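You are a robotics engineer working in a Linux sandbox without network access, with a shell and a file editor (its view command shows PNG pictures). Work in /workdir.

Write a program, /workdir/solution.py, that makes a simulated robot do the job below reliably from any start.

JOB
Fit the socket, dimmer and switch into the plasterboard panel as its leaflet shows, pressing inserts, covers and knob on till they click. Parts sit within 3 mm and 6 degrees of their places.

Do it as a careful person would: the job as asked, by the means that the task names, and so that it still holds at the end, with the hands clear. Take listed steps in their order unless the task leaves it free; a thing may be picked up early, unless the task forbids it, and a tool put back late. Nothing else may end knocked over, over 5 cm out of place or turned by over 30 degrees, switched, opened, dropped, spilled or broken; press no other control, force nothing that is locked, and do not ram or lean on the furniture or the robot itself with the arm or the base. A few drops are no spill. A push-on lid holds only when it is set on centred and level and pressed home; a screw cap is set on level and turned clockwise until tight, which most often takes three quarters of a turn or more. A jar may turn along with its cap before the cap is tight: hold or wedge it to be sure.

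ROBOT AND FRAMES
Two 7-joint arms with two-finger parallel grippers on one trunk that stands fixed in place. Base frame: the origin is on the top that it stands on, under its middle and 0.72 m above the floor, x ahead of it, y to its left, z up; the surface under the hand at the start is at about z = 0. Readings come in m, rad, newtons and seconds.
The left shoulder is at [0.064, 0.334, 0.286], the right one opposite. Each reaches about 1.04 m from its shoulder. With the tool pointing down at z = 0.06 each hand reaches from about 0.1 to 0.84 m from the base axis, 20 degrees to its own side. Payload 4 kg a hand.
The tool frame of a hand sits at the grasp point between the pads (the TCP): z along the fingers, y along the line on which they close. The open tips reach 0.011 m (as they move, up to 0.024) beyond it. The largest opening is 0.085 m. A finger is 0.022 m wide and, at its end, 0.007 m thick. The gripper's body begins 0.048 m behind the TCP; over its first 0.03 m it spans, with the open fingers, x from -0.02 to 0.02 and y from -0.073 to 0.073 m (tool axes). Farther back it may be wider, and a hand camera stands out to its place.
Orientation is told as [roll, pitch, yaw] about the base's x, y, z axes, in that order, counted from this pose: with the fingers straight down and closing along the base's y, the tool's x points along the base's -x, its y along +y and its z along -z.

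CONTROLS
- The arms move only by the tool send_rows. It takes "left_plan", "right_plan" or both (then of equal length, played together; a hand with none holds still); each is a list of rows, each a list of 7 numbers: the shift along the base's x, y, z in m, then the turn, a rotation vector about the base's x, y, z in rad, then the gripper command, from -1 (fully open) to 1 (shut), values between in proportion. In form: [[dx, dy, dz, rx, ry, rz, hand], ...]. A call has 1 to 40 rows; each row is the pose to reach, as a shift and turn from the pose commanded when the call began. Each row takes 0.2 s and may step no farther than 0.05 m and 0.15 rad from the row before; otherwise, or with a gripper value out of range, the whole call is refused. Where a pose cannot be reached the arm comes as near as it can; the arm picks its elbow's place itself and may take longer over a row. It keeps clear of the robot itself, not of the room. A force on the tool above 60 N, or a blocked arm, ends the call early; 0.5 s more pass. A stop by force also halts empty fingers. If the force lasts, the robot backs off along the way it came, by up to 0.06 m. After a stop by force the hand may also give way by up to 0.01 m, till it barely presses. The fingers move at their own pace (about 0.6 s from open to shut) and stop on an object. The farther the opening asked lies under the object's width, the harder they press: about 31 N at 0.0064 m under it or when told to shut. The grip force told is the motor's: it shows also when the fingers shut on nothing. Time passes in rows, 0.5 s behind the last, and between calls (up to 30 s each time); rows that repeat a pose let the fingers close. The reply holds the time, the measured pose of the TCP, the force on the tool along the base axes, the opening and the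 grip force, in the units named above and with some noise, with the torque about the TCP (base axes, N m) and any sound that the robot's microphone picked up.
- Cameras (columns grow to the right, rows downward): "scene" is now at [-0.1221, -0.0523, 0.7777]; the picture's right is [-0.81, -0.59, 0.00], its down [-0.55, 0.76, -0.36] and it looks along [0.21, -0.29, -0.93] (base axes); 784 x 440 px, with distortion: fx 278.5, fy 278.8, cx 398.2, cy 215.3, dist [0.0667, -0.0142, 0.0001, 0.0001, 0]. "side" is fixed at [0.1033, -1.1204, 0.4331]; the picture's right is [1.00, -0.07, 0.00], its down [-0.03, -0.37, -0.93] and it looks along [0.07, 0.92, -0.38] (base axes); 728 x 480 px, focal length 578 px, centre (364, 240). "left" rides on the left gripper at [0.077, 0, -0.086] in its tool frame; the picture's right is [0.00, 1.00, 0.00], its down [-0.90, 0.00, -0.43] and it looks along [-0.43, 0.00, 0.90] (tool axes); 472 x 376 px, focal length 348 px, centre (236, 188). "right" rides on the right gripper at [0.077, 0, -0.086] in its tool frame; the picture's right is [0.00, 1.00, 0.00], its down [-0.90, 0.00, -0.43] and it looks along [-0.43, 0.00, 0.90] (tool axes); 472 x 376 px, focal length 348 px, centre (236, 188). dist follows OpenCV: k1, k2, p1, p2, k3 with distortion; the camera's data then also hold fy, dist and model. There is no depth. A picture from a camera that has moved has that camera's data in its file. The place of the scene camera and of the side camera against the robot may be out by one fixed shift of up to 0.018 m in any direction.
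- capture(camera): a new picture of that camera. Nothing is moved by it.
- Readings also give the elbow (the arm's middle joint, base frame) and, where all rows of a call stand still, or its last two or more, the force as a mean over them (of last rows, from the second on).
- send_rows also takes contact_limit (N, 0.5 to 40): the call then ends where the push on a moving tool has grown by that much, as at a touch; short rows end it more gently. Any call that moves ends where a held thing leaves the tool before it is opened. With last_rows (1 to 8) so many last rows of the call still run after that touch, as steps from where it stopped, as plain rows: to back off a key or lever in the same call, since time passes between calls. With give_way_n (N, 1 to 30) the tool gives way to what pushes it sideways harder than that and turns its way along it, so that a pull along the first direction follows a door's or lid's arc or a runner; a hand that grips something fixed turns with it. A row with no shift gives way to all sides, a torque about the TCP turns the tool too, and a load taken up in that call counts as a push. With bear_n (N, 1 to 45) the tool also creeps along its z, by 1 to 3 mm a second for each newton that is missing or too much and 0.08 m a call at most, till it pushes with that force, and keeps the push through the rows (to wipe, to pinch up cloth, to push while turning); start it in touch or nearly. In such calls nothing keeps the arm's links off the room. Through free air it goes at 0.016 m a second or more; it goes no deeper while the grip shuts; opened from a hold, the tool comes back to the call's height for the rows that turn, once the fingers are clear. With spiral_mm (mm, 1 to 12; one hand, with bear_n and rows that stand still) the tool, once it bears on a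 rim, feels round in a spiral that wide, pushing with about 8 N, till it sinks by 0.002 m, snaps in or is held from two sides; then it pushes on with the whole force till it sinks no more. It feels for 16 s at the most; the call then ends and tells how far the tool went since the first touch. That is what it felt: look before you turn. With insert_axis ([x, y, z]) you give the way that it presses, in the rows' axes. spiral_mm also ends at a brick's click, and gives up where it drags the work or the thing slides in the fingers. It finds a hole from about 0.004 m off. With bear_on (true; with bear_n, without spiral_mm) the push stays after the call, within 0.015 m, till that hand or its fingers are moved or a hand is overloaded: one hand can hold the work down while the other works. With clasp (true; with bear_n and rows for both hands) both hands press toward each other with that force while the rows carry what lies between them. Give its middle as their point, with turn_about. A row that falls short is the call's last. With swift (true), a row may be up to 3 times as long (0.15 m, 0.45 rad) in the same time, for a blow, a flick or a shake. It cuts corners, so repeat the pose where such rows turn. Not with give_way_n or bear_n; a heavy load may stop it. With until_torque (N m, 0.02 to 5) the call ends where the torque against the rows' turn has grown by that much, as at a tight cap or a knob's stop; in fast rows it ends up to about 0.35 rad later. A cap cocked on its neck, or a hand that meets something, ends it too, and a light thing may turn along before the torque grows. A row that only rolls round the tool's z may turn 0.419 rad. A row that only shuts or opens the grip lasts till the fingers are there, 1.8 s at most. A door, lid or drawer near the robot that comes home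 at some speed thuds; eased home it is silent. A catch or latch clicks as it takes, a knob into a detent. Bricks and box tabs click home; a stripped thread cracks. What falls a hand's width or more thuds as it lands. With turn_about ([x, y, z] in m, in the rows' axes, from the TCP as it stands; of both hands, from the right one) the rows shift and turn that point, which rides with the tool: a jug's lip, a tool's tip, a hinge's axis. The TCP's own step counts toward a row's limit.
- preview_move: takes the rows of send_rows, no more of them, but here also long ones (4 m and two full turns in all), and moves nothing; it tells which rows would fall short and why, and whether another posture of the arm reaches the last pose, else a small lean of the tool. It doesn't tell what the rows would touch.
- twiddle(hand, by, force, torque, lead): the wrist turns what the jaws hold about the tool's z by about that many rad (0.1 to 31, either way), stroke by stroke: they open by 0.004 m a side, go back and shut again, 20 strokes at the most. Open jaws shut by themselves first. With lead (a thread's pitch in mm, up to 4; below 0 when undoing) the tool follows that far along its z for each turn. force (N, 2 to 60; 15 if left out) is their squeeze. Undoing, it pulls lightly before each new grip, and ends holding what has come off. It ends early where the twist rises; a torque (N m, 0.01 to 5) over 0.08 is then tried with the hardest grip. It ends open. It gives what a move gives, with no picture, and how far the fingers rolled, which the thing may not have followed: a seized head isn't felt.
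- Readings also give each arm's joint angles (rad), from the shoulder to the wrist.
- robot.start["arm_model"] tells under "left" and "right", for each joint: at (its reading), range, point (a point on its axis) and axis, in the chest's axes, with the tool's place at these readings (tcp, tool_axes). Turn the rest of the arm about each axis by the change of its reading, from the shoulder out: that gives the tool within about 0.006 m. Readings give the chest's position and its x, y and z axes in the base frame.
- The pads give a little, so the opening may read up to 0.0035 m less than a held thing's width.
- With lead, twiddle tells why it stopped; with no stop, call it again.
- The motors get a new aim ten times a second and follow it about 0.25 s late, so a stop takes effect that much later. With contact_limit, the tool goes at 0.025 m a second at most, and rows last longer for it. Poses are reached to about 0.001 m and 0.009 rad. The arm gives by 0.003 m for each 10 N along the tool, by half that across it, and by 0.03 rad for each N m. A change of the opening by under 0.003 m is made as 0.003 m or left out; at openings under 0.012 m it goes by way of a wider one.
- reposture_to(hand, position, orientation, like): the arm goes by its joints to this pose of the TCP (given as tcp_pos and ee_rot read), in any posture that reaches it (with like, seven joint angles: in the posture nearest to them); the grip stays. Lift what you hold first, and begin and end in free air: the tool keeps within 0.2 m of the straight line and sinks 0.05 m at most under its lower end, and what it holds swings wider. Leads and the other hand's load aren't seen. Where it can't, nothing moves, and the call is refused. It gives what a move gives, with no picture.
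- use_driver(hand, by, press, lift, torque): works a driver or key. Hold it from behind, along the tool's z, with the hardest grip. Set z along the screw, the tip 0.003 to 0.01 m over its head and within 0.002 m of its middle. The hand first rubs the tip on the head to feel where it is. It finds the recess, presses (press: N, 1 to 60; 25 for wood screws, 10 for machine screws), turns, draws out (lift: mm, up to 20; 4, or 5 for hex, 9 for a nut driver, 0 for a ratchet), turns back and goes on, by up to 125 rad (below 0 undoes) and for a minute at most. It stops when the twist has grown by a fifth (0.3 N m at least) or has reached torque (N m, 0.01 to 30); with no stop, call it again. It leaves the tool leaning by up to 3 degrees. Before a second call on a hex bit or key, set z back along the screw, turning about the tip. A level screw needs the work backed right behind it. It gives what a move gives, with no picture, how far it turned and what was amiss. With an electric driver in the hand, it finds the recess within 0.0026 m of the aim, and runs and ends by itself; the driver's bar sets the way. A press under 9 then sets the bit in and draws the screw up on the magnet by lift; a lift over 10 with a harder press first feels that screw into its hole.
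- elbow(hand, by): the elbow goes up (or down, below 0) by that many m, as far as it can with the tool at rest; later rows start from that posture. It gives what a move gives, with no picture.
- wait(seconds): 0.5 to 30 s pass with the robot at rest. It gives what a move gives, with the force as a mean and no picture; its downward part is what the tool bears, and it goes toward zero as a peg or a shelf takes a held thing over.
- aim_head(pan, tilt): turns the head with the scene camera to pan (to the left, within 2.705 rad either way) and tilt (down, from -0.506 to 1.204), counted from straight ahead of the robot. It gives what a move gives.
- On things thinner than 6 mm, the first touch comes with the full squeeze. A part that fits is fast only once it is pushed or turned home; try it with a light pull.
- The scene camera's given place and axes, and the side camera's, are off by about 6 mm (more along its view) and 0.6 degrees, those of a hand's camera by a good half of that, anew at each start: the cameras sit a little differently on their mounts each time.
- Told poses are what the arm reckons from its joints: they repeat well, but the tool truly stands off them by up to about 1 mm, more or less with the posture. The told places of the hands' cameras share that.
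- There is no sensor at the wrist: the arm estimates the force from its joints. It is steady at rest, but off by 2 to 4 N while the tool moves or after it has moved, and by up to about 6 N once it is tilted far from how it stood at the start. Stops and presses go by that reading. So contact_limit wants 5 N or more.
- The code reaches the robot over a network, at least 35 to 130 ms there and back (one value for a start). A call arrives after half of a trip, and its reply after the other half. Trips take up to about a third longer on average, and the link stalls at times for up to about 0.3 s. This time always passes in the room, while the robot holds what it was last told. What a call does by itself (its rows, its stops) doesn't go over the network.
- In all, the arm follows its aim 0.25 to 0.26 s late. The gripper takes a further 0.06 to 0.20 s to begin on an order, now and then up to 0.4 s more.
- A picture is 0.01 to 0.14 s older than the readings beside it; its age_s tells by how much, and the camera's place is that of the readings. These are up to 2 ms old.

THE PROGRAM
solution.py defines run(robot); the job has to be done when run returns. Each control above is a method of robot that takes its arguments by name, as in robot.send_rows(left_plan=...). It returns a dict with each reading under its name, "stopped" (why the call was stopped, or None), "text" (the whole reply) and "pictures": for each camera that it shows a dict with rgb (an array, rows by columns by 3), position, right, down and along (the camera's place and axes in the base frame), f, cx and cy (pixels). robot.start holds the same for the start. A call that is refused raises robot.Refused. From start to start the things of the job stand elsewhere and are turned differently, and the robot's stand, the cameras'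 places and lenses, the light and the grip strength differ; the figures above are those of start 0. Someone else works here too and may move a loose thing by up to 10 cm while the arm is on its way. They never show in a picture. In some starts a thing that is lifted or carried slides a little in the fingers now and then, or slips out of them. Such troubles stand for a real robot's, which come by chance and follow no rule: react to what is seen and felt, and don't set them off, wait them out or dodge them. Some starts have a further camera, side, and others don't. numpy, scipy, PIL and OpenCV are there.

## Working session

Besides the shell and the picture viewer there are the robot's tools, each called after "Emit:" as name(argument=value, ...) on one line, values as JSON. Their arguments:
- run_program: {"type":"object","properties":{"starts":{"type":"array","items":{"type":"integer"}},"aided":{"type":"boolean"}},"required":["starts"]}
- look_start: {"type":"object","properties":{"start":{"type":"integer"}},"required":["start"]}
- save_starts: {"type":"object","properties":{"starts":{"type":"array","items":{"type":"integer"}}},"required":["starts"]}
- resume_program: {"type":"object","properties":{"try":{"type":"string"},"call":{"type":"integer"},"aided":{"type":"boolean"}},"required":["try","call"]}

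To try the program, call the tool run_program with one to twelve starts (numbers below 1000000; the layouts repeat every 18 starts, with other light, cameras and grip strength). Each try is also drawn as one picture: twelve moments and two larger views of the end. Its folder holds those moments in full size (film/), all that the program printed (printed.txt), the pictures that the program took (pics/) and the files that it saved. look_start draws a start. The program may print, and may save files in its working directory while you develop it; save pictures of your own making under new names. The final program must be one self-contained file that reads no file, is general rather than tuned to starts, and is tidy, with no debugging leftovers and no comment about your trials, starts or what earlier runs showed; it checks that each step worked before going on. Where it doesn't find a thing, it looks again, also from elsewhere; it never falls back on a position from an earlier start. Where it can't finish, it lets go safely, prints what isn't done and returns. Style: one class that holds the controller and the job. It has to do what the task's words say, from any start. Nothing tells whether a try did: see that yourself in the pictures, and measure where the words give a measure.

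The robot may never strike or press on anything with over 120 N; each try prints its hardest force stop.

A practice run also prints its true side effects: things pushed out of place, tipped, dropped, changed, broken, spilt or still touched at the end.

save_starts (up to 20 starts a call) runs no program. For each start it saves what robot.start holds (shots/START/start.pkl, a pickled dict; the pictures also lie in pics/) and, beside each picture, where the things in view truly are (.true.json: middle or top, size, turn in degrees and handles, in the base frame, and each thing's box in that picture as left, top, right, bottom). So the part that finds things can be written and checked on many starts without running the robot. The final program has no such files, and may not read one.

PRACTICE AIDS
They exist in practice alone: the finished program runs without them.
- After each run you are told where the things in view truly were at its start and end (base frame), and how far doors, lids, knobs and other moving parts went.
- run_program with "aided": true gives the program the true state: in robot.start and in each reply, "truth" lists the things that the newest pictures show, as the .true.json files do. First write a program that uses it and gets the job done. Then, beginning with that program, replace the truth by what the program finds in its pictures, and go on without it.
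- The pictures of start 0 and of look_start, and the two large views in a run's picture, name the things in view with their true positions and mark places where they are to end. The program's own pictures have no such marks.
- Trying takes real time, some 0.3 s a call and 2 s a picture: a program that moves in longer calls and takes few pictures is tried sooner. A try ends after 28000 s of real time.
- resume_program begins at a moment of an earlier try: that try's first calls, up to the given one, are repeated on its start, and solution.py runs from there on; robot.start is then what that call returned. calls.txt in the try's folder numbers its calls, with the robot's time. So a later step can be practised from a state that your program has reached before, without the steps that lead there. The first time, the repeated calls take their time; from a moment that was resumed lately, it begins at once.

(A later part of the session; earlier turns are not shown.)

```bash
cd /workdir && sed -n 520,920p src/d_job.py
```

```text
        habits = [self.habit(part.pose @ hold.grasp) for hold in ways]
        taking = efforts(part.pose, 0.018) + prices + habits
        standoff = max(form.floor + 0.003 - form.home - form.grips[0].frame[2, 3], 0)
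        turn = heading(part.pose) - heading(seat)
        turns = [turn - wrap(turn, form.repeat)] if form.repeat else ROUND
        goals = [seat @ shifted(yaw=turn) for turn in turns]
        leaving = [efforts(raised(goal, standoff), 0.006) + suits for goal in goals]
        if self.unchecked or (taking + leaving).min() > 2:
            onward = prices + np.min(leaving, axis=0)
            for spot in self.free_spots(part):
                there = efforts(spot, 0.018)
                goals.append(spot)
                leaving.append(there + (there + onward).min() + 1)
        for number, goal in enumerate(goals):
            for hold, cost in zip(ways, taking + leaving[number]):
                yield Plan(cost, part, hold, goal, number < len(turns))

    def rightings(self, part):
        """The ways to begin setting a fallen part on its feet, which may take several grips."""
        form, maps = part.form, self.maps(part)
        ways = holds(form.tilters, STEEP_LEANS)

        def efforts(pose):
            tools, gap = [pose @ hold.grasp for hold in ways], ways[0].grip.width + 0.018
            return np.array([self.effort(tool, maps, gap) + 0.3 * tool[2, 0] ** 2
                             for tool in tools])

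        side = form.lying if part.pose[2, 2] > -0.4 else np.pi / 2
        rests = [resting(form, nudge([0, 0, 0, tilt, 0, 0]))
                 for tilt in (0, -0.3, 0.3, -side, side, np.pi)]
        goals = self.vacant(part, [spot @ shifted(yaw=turn) @ rest for spot in self.free_spots(part)
                                   for turn in ROUND[::2] for rest in rests])
        if not goals:
            return
        levelness = np.array([[goal[2, 2]] for goal in goals])
        upright = levelness > 0.9
        table = np.array([efforts(goal) for goal in goals]) + 5 * (1 - levelness) * upright
        leaving = np.where(upright, table, np.inf)
        for _ in range(3):
            onward = (table + leaving.min(axis=0)).min(axis=1, keepdims=True)
            leaving = table + np.where(upright, 0, 1 + onward)
        for turn in form.alike:
            spin = shifted(yaw=turn)
            for way, effort, costs in zip(ways, efforts(part.pose @ spin), leaving.T):
                hold = way._replace(grasp=spin @ way.grasp)
                taking = effort + self.habit(part.pose @ hold.grasp)
                for best in np.argsort(costs)[:3]:
                    yield Plan(taking + costs[best], part, hold, goals[best] @ spin.T, False)

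    def shoves(self, part):
        """The ways to drag a part that is hemmed in into the open, under the shut fingers."""
        maps, middle = self.maps(part), middle_of(part.form, part.pose)[:3, 3]
        level = np.linalg.inv(part.pose) @ shifted(*middle)
        steps = np.vstack([circle(0.12, corners=16), circle(0.2, corners=16)])
        for margin, price in ((0.044, 6), (0.024, 6.5)):
            for goal in self.vacant(part, [shifted(*step) @ part.pose for step in steps], margin):
                if middle[2] < 0.04 and self.vacant(part, [(part.pose + goal) / 2], 0.0):
                    for hold in holds(grips(0.0, 0.0, ROUND, side=level), [0.0]):
                        tools = [pose @ hold.grasp for pose in (part.pose, goal)]
                        cost = sum(self.effort(tool, maps, 0.0) for tool in tools)
                        cost += price + self.habit(tools[0]) + 3 * apart(middle, goal)
                        yield Plan(cost, part, hold, goal, False)

    def choose(self, form, seat):
        """The best plan for any loose part of that shape; one on the panel comes first."""
        self.find(form, seat)
        plans = []
        for part in self.loose:
            if part.form is form:
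                ways = self.plans(part, seat) if part.pose[2, 2] > 0.8 else []
                ways = [plan for plan in ways if not (plan.final and self.unchecked)]
                if part.pose[2, 2] < 0.98:
                    ways += self.rightings(part)
                if all(plan.cost > 6 for plan in ways):
                    ways += self.shoves(part)
                plans += [plan for plan in ways if plan.cost < np.inf]
        plans.sort(key=lambda plan: plan.cost - 10 * (middle_of(form, plan.part.pose)[2, 3] > 0.04))
        for plan in plans[:40]:
            if self.feasible([plan.part.pose @ plan.hold.grasp, plan.goal @ plan.hold.grasp]):
                return plan
        raise RuntimeError("it is out of reach")

    # Handling

    def approach(self, form, seat):
        """Brings the open hand over a part, following it if it has moved; returns the plan."""
        view = None
        for _ in range(7):
            plan = self.choose(form, seat)
            hover = backed(plan.part.pose @ plan.hold.grasp, HOVER)
            if view and plan.part.view is view and within(self.aim, hover, 0.012, 0.2):
                return plan
            self.gap = FULL_OPENING
            self.failed_grasps.append(plan.part.pose @ plan.hold.grasp)
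            self.travel(hover)
            self.failed_grasps.pop()
            view = self.look()
            self.take_stock(view)
            if any(part is plan.part for part in self.loose):
                self.measure(view, plan.part)
        raise RuntimeError("it was not where it had been seen")

    def close_on(self, part, hold):
        self.forget(part)
        self.set_gap(0.0)
        if abs(self.opening() - hold.grip.width) > 0.003:
            self.lost = part.pose
            raise RuntimeError("the fingers did not close on it")
        self.held = thing(part.form, np.linalg.inv(hold.grasp), hold=hold, origin=part.pose)

    def pick_up(self, plan):
        part, grip = plan.part, plan.hold.grip
        tips = shifted(z=fingertip(grip.width))
        self.gap = min(grip.width + 0.018, FULL_OPENING)
        self.failed_grasps.append(part.pose @ plan.hold.grasp)
        for distance in (0.017, 0.0):
            self.line_up(backed(part.pose @ plan.hold.grasp, distance), tips)
            if not self.measure(self.look(), part):
                raise RuntimeError("it was not between the fingers")
        self.close_on(part, plan.hold)
        self.failed_grasps.pop()
        self.skyline[cv2.dilate(relief([part]), disc(0.012)) > 0] = 0
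        self.rise(0.03)

    def shove(self, plan):
        self.failed_grasps.append(plan.part.pose @ plan.hold.grasp)
        self.set_gap(0.0)
        self.line_up(raised(self.failed_grasps[-1], HOVER), shifted(z=fingertip(0.0)))
        if not self.lower(fingertip(0.0) + 0.004):
            self.rise(-0.002)
        self.straight(plan.goal @ np.linalg.inv(plan.part.pose) @ self.aim, 0.004, contact_limit=15)
        self.rise(HOVER)
        self.forget(plan.part)
        self.lost = plan.goal

    def backdrop(self, over):
        """A pose to the side of this one, where the held part shows against the bare bench."""
        maps, clutter = self.maps(), self.obstacles(0.05)

        def cost(pose):
            eye, middle = carried(pose, np.array([CAMERA, self.held.pose[:3, 3]]))
            ground = middle + (middle - eye) * middle[2] / (eye[2] - middle[2])
            busy = height_at(clutter, ground) > 0.005
            return self.effort(pose, maps, self.held.hold.grip.width) + busy

        return min((shifted(x, y) @ over for radius in (0.12, 0.18, 0.24)
                    for x, y in circle(2 * radius, corners=12)), key=cost)

    def sight(self, seat):
        """From over the seat, measures the held part and its place; returns the seat as seen."""
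        held, form = self.held, self.held.form
        over = raised(seat, form.entry + 0.018)
        self.travel(over @ np.linalg.inv(held.pose))
        view = self.look()
        fit = self.fit_held(view, FIRM)
        if fit.support < 0.85 or not within(fit.pose, held.pose, 0.0018, 0.025):
            self.travel(self.backdrop(self.aim))
            view = self.look()
            held.pose = max((self.fit_held(view, spread) for spread in (FIRM, SLID)),
                            key=lambda fit: fit.support).pose
            fit = self.fit_held(view, FIRM)
            if fit.support < 0.66:
                raise RuntimeError("it was not seen in the fingers")
            self.travel(over @ np.linalg.inv(fit.pose))
            view = self.look()
        held.pose = fit.pose
        guides = [part for part in self.fitted if part.form is SHAPES.get(form.guide)]
        part = thing(form, self.tool() @ held.pose)
        return self.drift(view, guides or self.assembly(), seat, part) @ seat

    def wiggle(self):
        """Rubs round in a small circle, bearing down lightly."""
        middle = raised(self.aim, self.tool()[2, 3] - self.aim[2, 3] - 0.0025)
        self.follow([middle, *(shifted(x, y) @ middle for diameter in (0.002, 0.0034)
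                               for x, y in circle(diameter, corners=10)), middle, middle])

    def spiral(self):
        self.follow([self.aim] * 5, bear_n=10, spiral_mm=4, insert_axis=[0, 0, -1])

    def lower_in(self, seat):
        """Lowers the held part into its seat till it or the fingers touch; tells if it went in."""
        form, goal = self.held.form, seat @ np.linalg.inv(self.held.pose)
        self.line_up(raised(goal, form.mouth + 0.003), self.held.pose)
        for search in (None, self.wiggle, self.spiral):
            if search:
                search()
            self.lower(goal[2, 3] - 0.004)
            if self.tool()[2, 3] < goal[2, 3] + form.inside:
                return True
        return False

    def let_go(self):
        self.held = None
        self.set_gap(self.opening() + 0.0075)

    def regrip(self, part):
        """Takes a part that rests in its seat so high up that it can go home in the fingers."""
        maps = self.maps()
        self.loose.append(part)
        hold = min(holds(part.form.regrips), key=lambda hold: 3 * abs(hold.lean) + self.effort(
            raised(part.pose @ hold.grasp, 0.002), maps, hold.grip.width + 0.006))
        tool, reach = part.pose @ hold.grasp, fingertip(hold.grip.width)
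        self.travel(raised(tool, 0.03))
        self.line_up(raised(tool, 0.002), shifted(z=reach))
        self.lower(self.aim[2, 3] - 0.012, stride=0.001)
        touch = self.tool()[2, 3] + reach - fingertip(self.opening())
        self.line_up(raised(tool, touch + 0.0025 - tool[2, 3]), shifted(z=reach))
        self.close_on(part, hold)

    def turn_round(self, axes, turn):
        self.straight(axes @ shifted(yaw=turn) @ np.linalg.inv(axes) @ self.aim)

    def set_square(self, seat):
        """Turns the held part in its seat till a view shows it square."""
        for _ in range(3):
            seen = self.tool() @ self.fit_held(self.look(), SPUN).pose
            turn = offset(seen, seat)[5]
            if abs(turn) < 0.008:
                return
            self.turn_round(seat, turn)

    def twist_box(self, pose, turn):
        """Presses the fingertips on the rim of a wall box in its hole, and turns it by them."""
        above = self.aim
        self.set_gap(0.055)
        self.lower(BOARD_TOP)
        self.rise(-0.002)
        self.turn_round(pose, turn)
        self.rise(0.01)
        self.straight(above, 0.01)
        self.set_gap(FULL_OPENING)

    def clicked(self):
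        """Whether a snap was heard, and no pop after it."""
        return self.sounds.rfind("snap") > self.sounds.rfind("pop")

    def put_in(self, nominal):
        form = self.held.form
        self.sounds = ""
        for _ in range(3):
            seat = self.sight(nominal)
            if self.lower_in(seat):
                break
            self.rise(form.entry + 0.01 - form.mouth)
        else:
            self.lost = nominal
            raise RuntimeError("it did not go in")
        if form.spins and not self.clicked():
            self.set_square(seat)
        if form.regrips and not self.clicked():
            self.let_go()
            self.rise(0.03)
            self.regrip(thing(form, seat))
        for force in (22, 30, 38):
            if form.clicks and not self.clicked():
                self.lower(self.aim[2, 3] - 0.03, force, 0.0015)
        self.let_go()
        self.rise(0.045)
        self.set_gap(FULL_OPENING)
        self.inspect(thing(form, nominal))

    def examine(self, part):
        """The part as a view shows it, and how far it is off its place, which is its given pose."""
        view, form = self.look(), part.form
        seat = self.drift(view, self.assembly(), part.pose, part) @ part.pose
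        spread = (0.0015, 0.0015, 0.002, 0.02, 0.02, 0.03 if form.period else 1e-4)
        fit = fit_edges(view, form, seat, spread, screens=self.assembly())
        if fit is None or fit.support < (0.3 if form.clicks and self.clicked() else 0.6):
            self.lost = part.pose
            raise RuntimeError("it was not seen in its place")
        pose = turned_by_marks([view], form, fit.pose)
        return thing(form, pose, view=view), offset(seat, pose)

    def settle(self, part):
        """The part as it is seen, and whether that is in place; a wall box is turned till it is."""
        form = part.form
        for twists in itertools.count():
            seen, (x, y, z, _, _, turn) = self.examine(part)
            home = np.hypot(x, y) < 0.003 and z < min(form.inside, 0.003) and abs(turn) < form.play
            if home or form is not WALL_BOX or twists == 3:
                return seen, home
            self.twist_box(seen.pose, -turn)

    def inspect(self, part):
        """Counts a part as fitted if it clicked, where it should, and a view shows it in place."""
        seen, home = self.settle(part)
        if not home or part.form.clicks and not self.clicked():
            self.loose.append(seen)
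            raise RuntimeError("it is not home")
        self.fitted.append(part)

    def visit_box(self, seat):
        maps = self.maps()
        tools = [raised(seat @ hold.grasp, 0.014) for hold in holds(WALL_BOX.grips, LEANS[:7])]
        self.gap = FULL_OPENING
        self.travel(raised(min(tools, key=lambda tool: self.effort(tool, maps, 0.06)), 0.043))

    def check_boxes(self):
        """Once nothing lies on the panel, sees to open boxes that a falling part may have hit."""
        while self.unchecked and not any(self.on_panel(part.pose[:3, 3]) for part in self.loose):
            box = self.unchecked.pop()
            self.visit_box(box.pose)
            self.settle(box)

    def adopt_box(self, seat):
        """Sees to a wall box that has fallen into this hole by itself; tells if there is one."""
        sunk = [part for part in self.loose
                if part.form is WALL_BOX and within(part.pose, seat, 0.012, 4)]
        if sunk:
            self.visit_box(seat)
            self.forget(*sunk)
            self.inspect(thing(WALL_BOX, seat))
        return bool(sunk)

    def put_down(self, spot):
        form, goal = self.held.form, spot @ np.linalg.inv(self.held.pose)
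        self.travel(raised(goal, 0.03))
        self.lower(goal[2, 3] - 0.003)
        self.let_go()
        self.straight(backed(self.aim, HOVER), 0.01)
        if standing(spot):
            self.loose.append(thing(form, spot))
            return
        self.park()
        if not self.study(form, middle_of(form, spot)[:3, 3], [spot]):
            self.lost = spot

    def recover(self):
        """Frees the hand after a step has gone wrong, and puts down what it holds."""
        if not self.held:
            self.set_gap(self.opening() + 0.008 if self.opening() > 0.02 else self.gap)
        self.rise(max(0.16 - self.aim[2, 3], 0))
        if self.held:
            part = thing(self.held.form, self.tool() @ self.held.pose)
            maps, gap = self.maps(), self.held.hold.grip.width + 0.006
            grasp = np.linalg.inv(self.held.pose)
            spots = [self.held.origin, *self.free_spots(part)]
            self.put_down(min(spots, key=lambda spot: self.effort(spot @ grasp, maps, gap)))
        self.park()

    # The job

    def prepare(self):
        """Finds the panel, and takes the nearest hand whose camera shows it well."""
        for hand in HANDS:
            self.use(hand)
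            self.park()
        for _ in filter(self.locate_panel, self.overviews()):
            for hand in sorted(HANDS, key=lambda hand: apart(self.shoulders[hand], self.panel)):
                self.use(hand)
                if self.survey():
                    return
                self.park()
        raise LookupError("the panel was not found")

    def fit(self, kind, gang):
        """Fits one part, starting afresh after each trouble."""
        form, troubled = SHAPES[kind], False
        seat = self.panel @ shifted(GANGS[gang], 0, form.home)
        for _ in range(ATTEMPTS):
            try:
                if troubled or self.flipped():
                    self.recover()
                    troubled = False
                self.find(form, seat)
                if self.adopt_box(seat):
                    return
                self.check_boxes()
                plan = self.approach(form, seat)
                if not plan.hold.grip.width:
                    self.shove(plan)
                    continue
                self.pick_up(plan)
                if plan.final:
                    self.put_in(plan.goal)
                    return
                self.put_down(plan.goal)
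            except (RuntimeError, self.robot.Refused) as trouble:
                print(f"{kind}: {trouble}")
                troubled = True
        raise RuntimeError(f"{kind}: given up")

    def assemble(self):
        self.prepare()
        for step in STEPS:
            self.fit(*step)

    def work(self):
        for stage in (self.assemble, self.recover):
            try:
                stage()
            except (RuntimeError, LookupError, self.robot.Refused) as trouble:
                print(trouble)
        if len(self.fitted) < len(STEPS):
            print("Not fitted:", ", ".join(kind for kind, _ in STEPS[len(self.fitted):]))


def run(robot):
    Fitter(robot).work()
```

```bash
cd /workdir && cat src/c_vision.py
```

```text
# Pictures

def project(view, points, pose=None):
    pose = view.pose if pose is None else pose
    local = (points - pose[:3, 3]) @ pose[:3, :3]
    return local[..., :2] / np.maximum(local[..., 2:], 1e-3) * view.focal + view.centre


def colours_at(view, points):
    """The colour class of each point's pixel: 0 outside the picture or behind the fingers."""
    pixels = np.rint(project(view, points)).astype(int)
    rows, columns = view.colours.shape
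    return view.colours[pixels[..., 1].clip(0, rows - 1), pixels[..., 0].clip(0, columns - 1)]


def in_sight(view, points, screens):
    """Which of the points are in the picture and not hidden by these things."""
    shown = colours_at(view, points) > 0
    for screen in screens:
        for solid in screen.form.solids:
            shown &= ~hidden(points, view.pose[:3, 3], screen.pose, solid)
    return shown


def chroma(rgb):
    """Log ratios red to green and green to blue, and the log of the brightness."""
    logs = np.log(cv2.GaussianBlur(rgb.astype(np.float32), (0, 0), 0.7) + 4)
    return np.dstack([logs[..., 0] - logs[..., 1], logs[..., 1] - logs[..., 2], logs.mean(axis=2)])


def bench_tint(tints, earlier):
    """The bench's chroma in a picture, sought near what the camera showed earlier, if known."""
    samples = tints.reshape(-1, 3)[::7]

    def like(tint):
        return samples[np.linalg.norm((samples - tint) / (0.05, 0.05, 1.2), axis=1) < 1]

    starts = [np.median(earlier, axis=0)] if len(earlier) > 2 else BENCH_TINTS
    tint = max(starts, key=lambda start: len(like(start)))
    for _ in range(3):
        if len(like(tint)) > 0.03 * len(samples):
            tint = np.median(like(tint), axis=0)
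    return tint


def classify(tints, full):
    """Colour classes from chroma that is counted from the bench's.

    Where the red channel is full, its true value is guessed from the other two.
    Wood is also BARE where it is surely the bench: well lit, smooth and part of a wide patch.
    """
    red, yellow, light = np.moveaxis(tints, 2, 0)
    red = np.where(full, np.maximum(red, 0.6 * yellow), red)
    pallor = -(0.15 * red + 0.25 * yellow) / 0.085
    green = 0.6 * yellow - red
    classes = np.select(
        [(red > 0.2) & (light > -2.3), pallor > 1.6, (pallor > 0.5) & (green > 0.042),
         (pallor > 0.52) & (light > -0.55), pallor > 0.52, (pallor > -0.9) & (abs(green) < 0.08)],
        [ORANGE, BLUE, GREEN, PALE, DARK, WOOD], OTHER)
    smoothed = cv2.GaussianBlur(light, (0, 0), 1)
    smooth = cv2.morphologyEx(smoothed, cv2.MORPH_GRADIENT, np.ones((5, 5))) < 0.16
    plain = (-0.6 < pallor) & (pallor < 0.25) & (abs(green) < 0.05) & (light > -0.55) & smooth
    plain = cv2.erode(cv2.medianBlur(plain.astype(np.uint8), 5), np.ones((3, 3)))
    _, patches, stats, _ = cv2.connectedComponentsWithStats(plain)
    return (classes + BARE * (plain & (stats[patches, cv2.CC_STAT_AREA] > 1500))).astype(np.uint8)


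def view_of(picture, earlier_tints=()):
    """A picture without distortion, with its colour classes and its camera's told pose."""
    focal = np.array([picture["f"], picture.get("fy", picture["f"])])
    centre = np.array([picture["cx"], picture["cy"]]) - 0.5
    rgb = picture["rgb"]
    if "dist" in picture:
        lens = np.array([[focal[0], 0, centre[0]], [0, focal[1], centre[1]], [0, 0, 1]])
        rgb = cv2.undistort(rgb, lens, np.array(picture["dist"], float))
    told = np.eye(4)
    told[:3] = np.array([picture[key] for key in ("right", "down", "along", "position")]).T
    tints = chroma(rgb)
    tint = bench_tint(tints, earlier_tints)
    colours = np.pad(classify(tints - tint, cv2.blur(rgb[..., 0], (3, 3)) > 243)[2:-2, 2:-2], 2)
    opponents = np.float32([[1 / 3, 0.8, -0.6], [1 / 3, 0, 1.2], [1 / 3, -0.8, -0.6]])
    image = cv2.GaussianBlur(rgb.astype(np.float32), (0, 0), 0.6) @ opponents
    return SimpleNamespace(told=told, pose=told, focal=focal, centre=centre, colours=colours,
                           image=image, tint=tint)


def carve(skyline, view):
    """Lowers a map of heights to where the camera sees past it onto the bare bench."""
    for height in MAP_LEVELS:
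        rows, columns = np.nonzero(skyline > height)
        points = np.c_[np.c_[rows, columns] * CELL + MAP_CORNER, np.full(len(rows), height)]
        free = colours_at(view, points) & BARE > 0
        skyline[rows[free], columns[free]] = height


def spot_shares(view, spots, places, yaws):
    """For each place and yaw, the share of the spots in sight that has the right colour."""
    points, wanted, _ = spots
    turned = (points[:, 0] + 1j * points[:, 1]) * np.exp(1j * yaws)[:, None]
    heights = np.broadcast_to(points[:, 2], turned.shape)
    found = colours_at(view, places[:, None] + np.stack([turned.real, turned.imag, heights], -1))
    shown = np.maximum((found > 0).sum(axis=1), 0.7 * len(points))
    return (found & wanted > 0).sum(axis=1) / shown


def sightings(view, form, level=0.0, most=5):
    """Rough poses, the best first, at which a thing standing at that level shows its colours."""
    eye = view.pose[:3, 3]
    size = np.ptp(form.edges[:, 1])
    stride = max(2, round(size / 30 * view.focal[0] / eye[2]))
    rows, columns = np.nonzero(view.colours[::stride, ::stride])
    rays = np.c_[(np.c_[columns, rows] * stride - view.centre) / view.focal, np.ones(len(rows))]
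    rays = rays @ view.pose[:3, :3].T
    rays = rays[rays[:, 2] < -0.6 * np.linalg.norm(rays, axis=1)]
    places = eye + rays * ((level + form.height - eye[2]) / rays[:, 2:])
    places[:, 2] = level
    yaws, scores = np.zeros(len(places)), np.zeros(len(places))
    for number, spots in enumerate(form.spots):
        if number == 1 and form.period:
            turns = np.arange(0, form.period - 0.01, np.pi / 30)
            yaws = np.tile(turns, len(places))
            places, scores = places.repeat(len(turns), axis=0), scores.repeat(len(turns))
        batches = np.array_split(np.arange(len(places)), len(places) // 20000 + 1)
        shares = np.concatenate([spot_shares(view, spots, places[i], yaws[i]) for i in batches])
        good = shares >= spots[2]
        places, yaws, scores = places[good], yaws[good], (scores + shares)[good]
    poses = []
    while len(places) and len(poses) < most:
        best = scores.argmax()
        gaps = np.linalg.norm(places - places[best], axis=1)
        turn = wrap(yaws - yaws[best], form.period or 1)
        alike = (gaps < size / 4) & (abs(turn) < 0.4) & (scores > scores[best] - 0.05)
        poses.append(shifted(*places[alike].mean(axis=0), yaws[best] + turn[alike].mean()))
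        places, yaws, scores = (values[gaps > size / 2] for values in (places, yaws, scores))
    return poses


def edge_profiles(view, points, tangents, reach):
    """Pixels, normals, and the contrast across the edge at quarter pixels along each normal."""
    pixels = project(view, points)
    along = project(view, points + 1e-4 * tangents) - pixels
    along /= np.linalg.norm(along, axis=1, keepdims=True) + 1e-12
    normals = along[:, ::-1] * (1, -1)
    steps = np.arange(-4 * reach - 3, 4 * reach + 4) / 4
    lines = pixels[:, None] + steps[:, None] * normals[:, None]
    values = sum(cv2.remap(view.image, (lines + side * along[:, None]).astype(np.float32), None,
                           cv2.INTER_CUBIC, borderMode=cv2.BORDER_REPLICATE) for side in (-1, 0, 1))
    return pixels, normals, np.linalg.norm(values[:, 6:] - values[:, :-6], axis=2) / 3


def fit_edges(view, form, pose, spread, axes=None, screens=()):
    """Moves a pose, within about the spread along and about the axes, onto the picture's edges.

    screens are things that may hide edges.  Returns the pose, the share of the edges in
    sight that were found, and those edges with their pixels; None if too few are in sight.
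    """
    axes = pose if axes is None else axes
    local = np.linalg.inv(axes) @ pose
    spread = np.array(spread)
    outline, chamfer = form.edges, form.chamfer
    if pose[2, 2] < 0.9:
        outline, chamfer = np.vstack([outline, form.under]), chamfer + 0.0007
    random = np.random.default_rng(0)
    step = np.zeros(6)

    def pose_at(units):
        return axes @ nudge(units * spread) @ local

    for stage in range(4):
        pose = pose_at(step)
        points = carried(pose, outline[:, :3])
        shown = in_sight(view, points, [thing(form, pose), *screens])
        if shown.sum() < 20:
            return None
        edges, points = outline[shown], points[shown]
        pixels = project(view, points)
        motion = np.stack([project(view, carried(pose_at(step + 0.01 * unit), edges[:, :3]))
                           - pixels for unit in np.eye(6)], axis=2) / 0.01
        reach = 2 if stage else int(min(2.5 * np.linalg.norm(motion, axis=(1, 2)).max(), 60)) + 2
        _, normals, contrast = edge_profiles(view, points, edges[:, 3:] @ pose[:3, :3].T, reach)
        slopes = np.einsum("ni,nij->nj", normals, motion)
        index = np.arange(len(points))
        if stage == 0:
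            for width in (1.0, 0.5, 0.25, 0.12, 0.06):
                blur = max(width * reach / 5, 0.5)
                merit = cv2.GaussianBlur(contrast / (contrast + 12), (0, 1), blur)
                tries = np.vstack([step, step + width * random.normal(size=(1200, 6))])
                slots = np.rint(4 * (tries @ slopes.T + reach)).astype(int).clip(0, 8 * reach)
                step = tries[np.argmax(merit[index, slots].mean(1) - 0.004 * (tries ** 2).sum(1))]
            continue
        before, middle, after = contrast[:, :-2], contrast[:, 1:-1], contrast[:, 2:]
        offsets = np.arange(1 - 4 * reach, 4 * reach) / 4
        peaks = np.where((middle > before) & (middle >= after), np.minimum(middle, 30), 0)
        best = (peaks * np.exp(-(offsets / 1.5) ** 2)).argmax(axis=1)
        before, middle, after = (values[index, best] for values in (before, middle, after))
        curvature = np.minimum(before - 2 * middle + after, -1e-6)
        misses = offsets[best] + (before - after) / curvature / 8
        trust = np.clip((peaks[index, best] - 4) / 12, 0, 1)
        change = np.zeros(6)
        for _ in range(5):
            weights = trust / (1 + ((misses - slopes @ change) / 0.4) ** 2)
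            weighted = slopes.T * weights
            change = np.linalg.solve(weighted @ slopes + np.eye(6), weighted @ misses - step)
        step = step + change
    slack = chamfer * view.focal[0] / np.linalg.norm(points - view.pose[:3, 3], axis=1)
    found = (trust > 0.1) & (abs(misses - slopes @ change) < 0.9 + slack)
    return SimpleNamespace(pose=pose_at(step), support=found.mean(), points=edges[found, :3],
                           pixels=(pixels + misses[:, None] * normals)[found],
                           normals=normals[found])


def turned_by_marks(views, form, pose):
    """The pose turned so that the thing's marks lie on edges in the pictures."""
    if form.marks is None or pose[2, 2] < 0.7:
        return pose
    marks, turns = form.marks
    window = circle(form.window), form.height - 0.001, form.height + 0.005

    def merit(turned):
        points, tangents = carried(turned, marks[:, :3]), marks[:, 3:] @ turned[:3, :3].T
        shown = np.array([hidden(points, view.pose[:3, 3], pose, window) for view in views])
        contrast = np.max([edge_profiles(view, points, tangents, 1)[2] for view in views], axis=2)
        return np.sum(shown * contrast / (contrast + 10)) / max(shown.sum(), 1)

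    return max((pose @ shifted(yaw=turn) for turn in turns), key=merit)


def detections(view, form, level=0.0):
    """Fits of all things of one shape that stand upright at that level."""
    fits = []
    for pose in sightings(view, form, level):
        spread = (0.002, 0.002, 0.0003, 0.002, 0.002, 0.06 if form.period else 1e-4)
        fit = fit_edges(view, form, pose, spread)
        if fit is None or fit.support < 0.72:
            continue
        fit.pose = turned_by_marks([view], form, fit.pose)
        place, yaw = fit.pose[None, :3, 3], np.array([heading(fit.pose)])
        shares = [spot_shares(view, spots, place, yaw)[0] for spots in form.spots]
        if all(share >= spots[2] for share, spots in zip(shares, form.spots)):
            fit.merit = fit.support + np.mean(shares)
            fits.append(fit)
    return fits


def painted(view, form, pose):
    """The mask of the pixels that a thing covers."""
    mask = np.zeros_like(view.colours)
    for solid in form.solids:
        outline = np.int32(np.rint(project(view, carried(pose, corners(solid)))))
        cv2.fillConvexPoly(mask, cv2.convexHull(outline), 1)
    return mask


def behind(view, heights):
    """The mask of the pixels that look onto something in a map of heights."""
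    rows, columns = np.indices(view.colours.shape)
    rays = np.dstack([(np.dstack([columns, rows]) - view.centre) / view.focal, np.ones(rows.shape)])
    rays, eye = rays @ view.pose[:3, :3].T, view.pose[:3, 3]
    rays = rays / np.minimum(rays[..., 2:], -0.01)
    return np.any([height_at(heights, eye + rays * (level - eye[2])) > level + 0.003
                   for level in np.arange(0, eye[2], 0.01)], axis=0)


def most_novel(views, form, points):
    """The point round which the views show the most novel pixels, and the share of these."""
    shares = np.zeros(len(points))
    for view in views:
        distance = np.linalg.norm(points.mean(axis=0) - view.pose[:3, 3])
        size = 0.4 * np.ptp(form.edges[:, 1]) * view.focal[0] / distance
        blurred = cv2.GaussianBlur(np.pad(view.novelty[1:-1, 1:-1].clip(0), 1), (0, 0), size)
        columns, rows = np.rint(project(view, points)).astype(int).T
        inside = (0 <= rows) & (rows < len(blurred)) & (0 <= columns) & (columns < blurred.shape[1])
        shares[inside] += blurred[rows[inside], columns[inside]] / len(views)
    return points[shares.argmax()], shares.max()


def silhouettes(views, form, point):
    """Poses of a thing's middle, near a point and however turned, that cover the novel pixels."""
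    random = np.random.default_rng(0)
    lift = shifted(z=-form.height / 2)

    def scored(pose):
        masks = [painted(view, form, pose @ lift) for view in views]
        return sum(view.novelty[mask > 0].sum() for view, mask in zip(views, masks)), pose

    field = [scored(shifted(*point, yaw) @ nudge([0, 0, 0, tilt, 0, 0]))
             for tilt in (0, form.lying, np.pi) for yaw in ROUND]
    for width, count in ((1.0, 32), (0.7, 20), (0.5, 12), (0.3, 8), (0.2, 5)):
        for _ in range(30):
            steps = width * random.normal(size=(len(field), 6)) * np.repeat([0.005, 0.1], 3)
            field = [max(old, scored(moved(old[1], step)), key=lambda entry: entry[0])
                     for old, step in zip(field, steps)]
        field = sorted(field, key=lambda entry: entry[0])[-count:]
    return [pose for _, pose in field]


def novel_edges(view, known):
    """The edges that known things do not account for, as complex numbers at twice their angle."""
    across, down = (cv2.Sobel(view.image, -1, *order) for order in ((1, 0), (0, 1)))
    field = ((down - 1j * across) ** 2).sum(axis=2)
    mask = np.uint8(view.colours == 0)
    for part in known:
        edges = part.form.edges[in_sight(view, carried(part.pose, part.form.edges[:, :3]), known)]
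        lines = project(view, carried(part.pose, strokes(edges, 0.005)))
        cv2.polylines(mask, np.int32(np.rint(lines)), False, 1, 3)
    return np.where(mask, 0, field / (abs(field) + 600))


def tracings(views, form, point, known):
    """Poses of a thing's middle, near a point and nearly level, that follow the novel edges."""
    random = np.random.default_rng(0)
    lines = strokes(form.edges[::len(form.edges) // 36], 0.001) - (0, 0, form.height / 2)
    fields = [novel_edges(view, known) for view in views]
    tries = random.uniform(-1, 1, (1, 50000, 6)) * (0.07, 0.07, 0.02, 0.35, 0.35, np.pi)
    for blur, count in ((4, 600), (4, 300), (3, 150), (2, 60), (1.5, 30), (1, 12), (1, 6)):
        flat = tries.reshape(-1, 6)
        turns = Rotation.from_euler("XYZ", flat[:, 3:]).as_matrix()
        points = np.einsum("nij,kej->enki", turns, lines) + flat[:, None, :3] + point
        merits = np.zeros(tries.shape[:2])
        for view, field in zip(views, fields):
            start, end = project(view, points) @ (1, 1j)
            found = map_coordinates(gaussian_filter(field, blur), [start.imag, start.real], order=0)
            merits.flat += (found * np.exp(-2j * np.angle(end - start))).real.mean(axis=1)
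        kept = np.argsort(-merits.max(axis=0))[:count]
        best = tries[merits.argmax(axis=0)[kept], kept]
        steps = blur * random.normal(size=(30, count, 6)) * np.repeat([0.0005, 0.02], 3)
        tries = np.vstack([best[None], best + steps])
    return [nudge([*point + step[:3], *Rotation.from_euler("XYZ", step[3:]).as_rotvec()])
            for step in best]


def lookalikes(form, middles):
    """The poses of a thing that has about the same outline as with its middle at one of these."""
    turns = form.alike if form.period == np.pi else [0]
    return [middle @ flip @ shifted(z=-form.height / 2, yaw=turn)
            for middle in middles for flip in (np.eye(4), DOWN) for turn in turns]


def misfit(view, fit, pose, camera=None):
    """By how many pixels the edges of a fit are missed, with the thing or the camera elsewhere."""
    pixels = project(view, carried(pose, fit.points), camera)
    return ((pixels - fit.pixels) * fit.normals).sum(axis=1)


def fit_views(views, form, pose, size, screens):
    """A thing fitted to the edges in several views; edges that are missing cost it merit."""
    spread = size * np.array([0.002, 0.002, 0.002, 0.05, 0.05, 0.05 if form.period else 1e-4])
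    axes = middle_of(form, pose)
    fits = [(view, fit_edges(view, form, pose, spread, axes, screens)) for view in views]
    fits = [(view, fit) for view, fit in fits if fit and fit.support]

    def pose_at(units):
        return axes @ nudge(units * spread) @ shifted(z=-form.height / 2)

    def misses(units):
        return np.concatenate([0.3 * units, *(misfit(*pair, pose_at(units)) for pair in fits)])

    best = least_squares(misses, np.zeros(6), loss="cauchy", f_scale=0.7, max_nfev=8)
    found = sum(len(fit.points) for _, fit in fits)
    shown = sum(len(fit.points) / fit.support for _, fit in fits)
    return thing(form, pose_at(best.x), merit=found - 3 * (shown - found))
```

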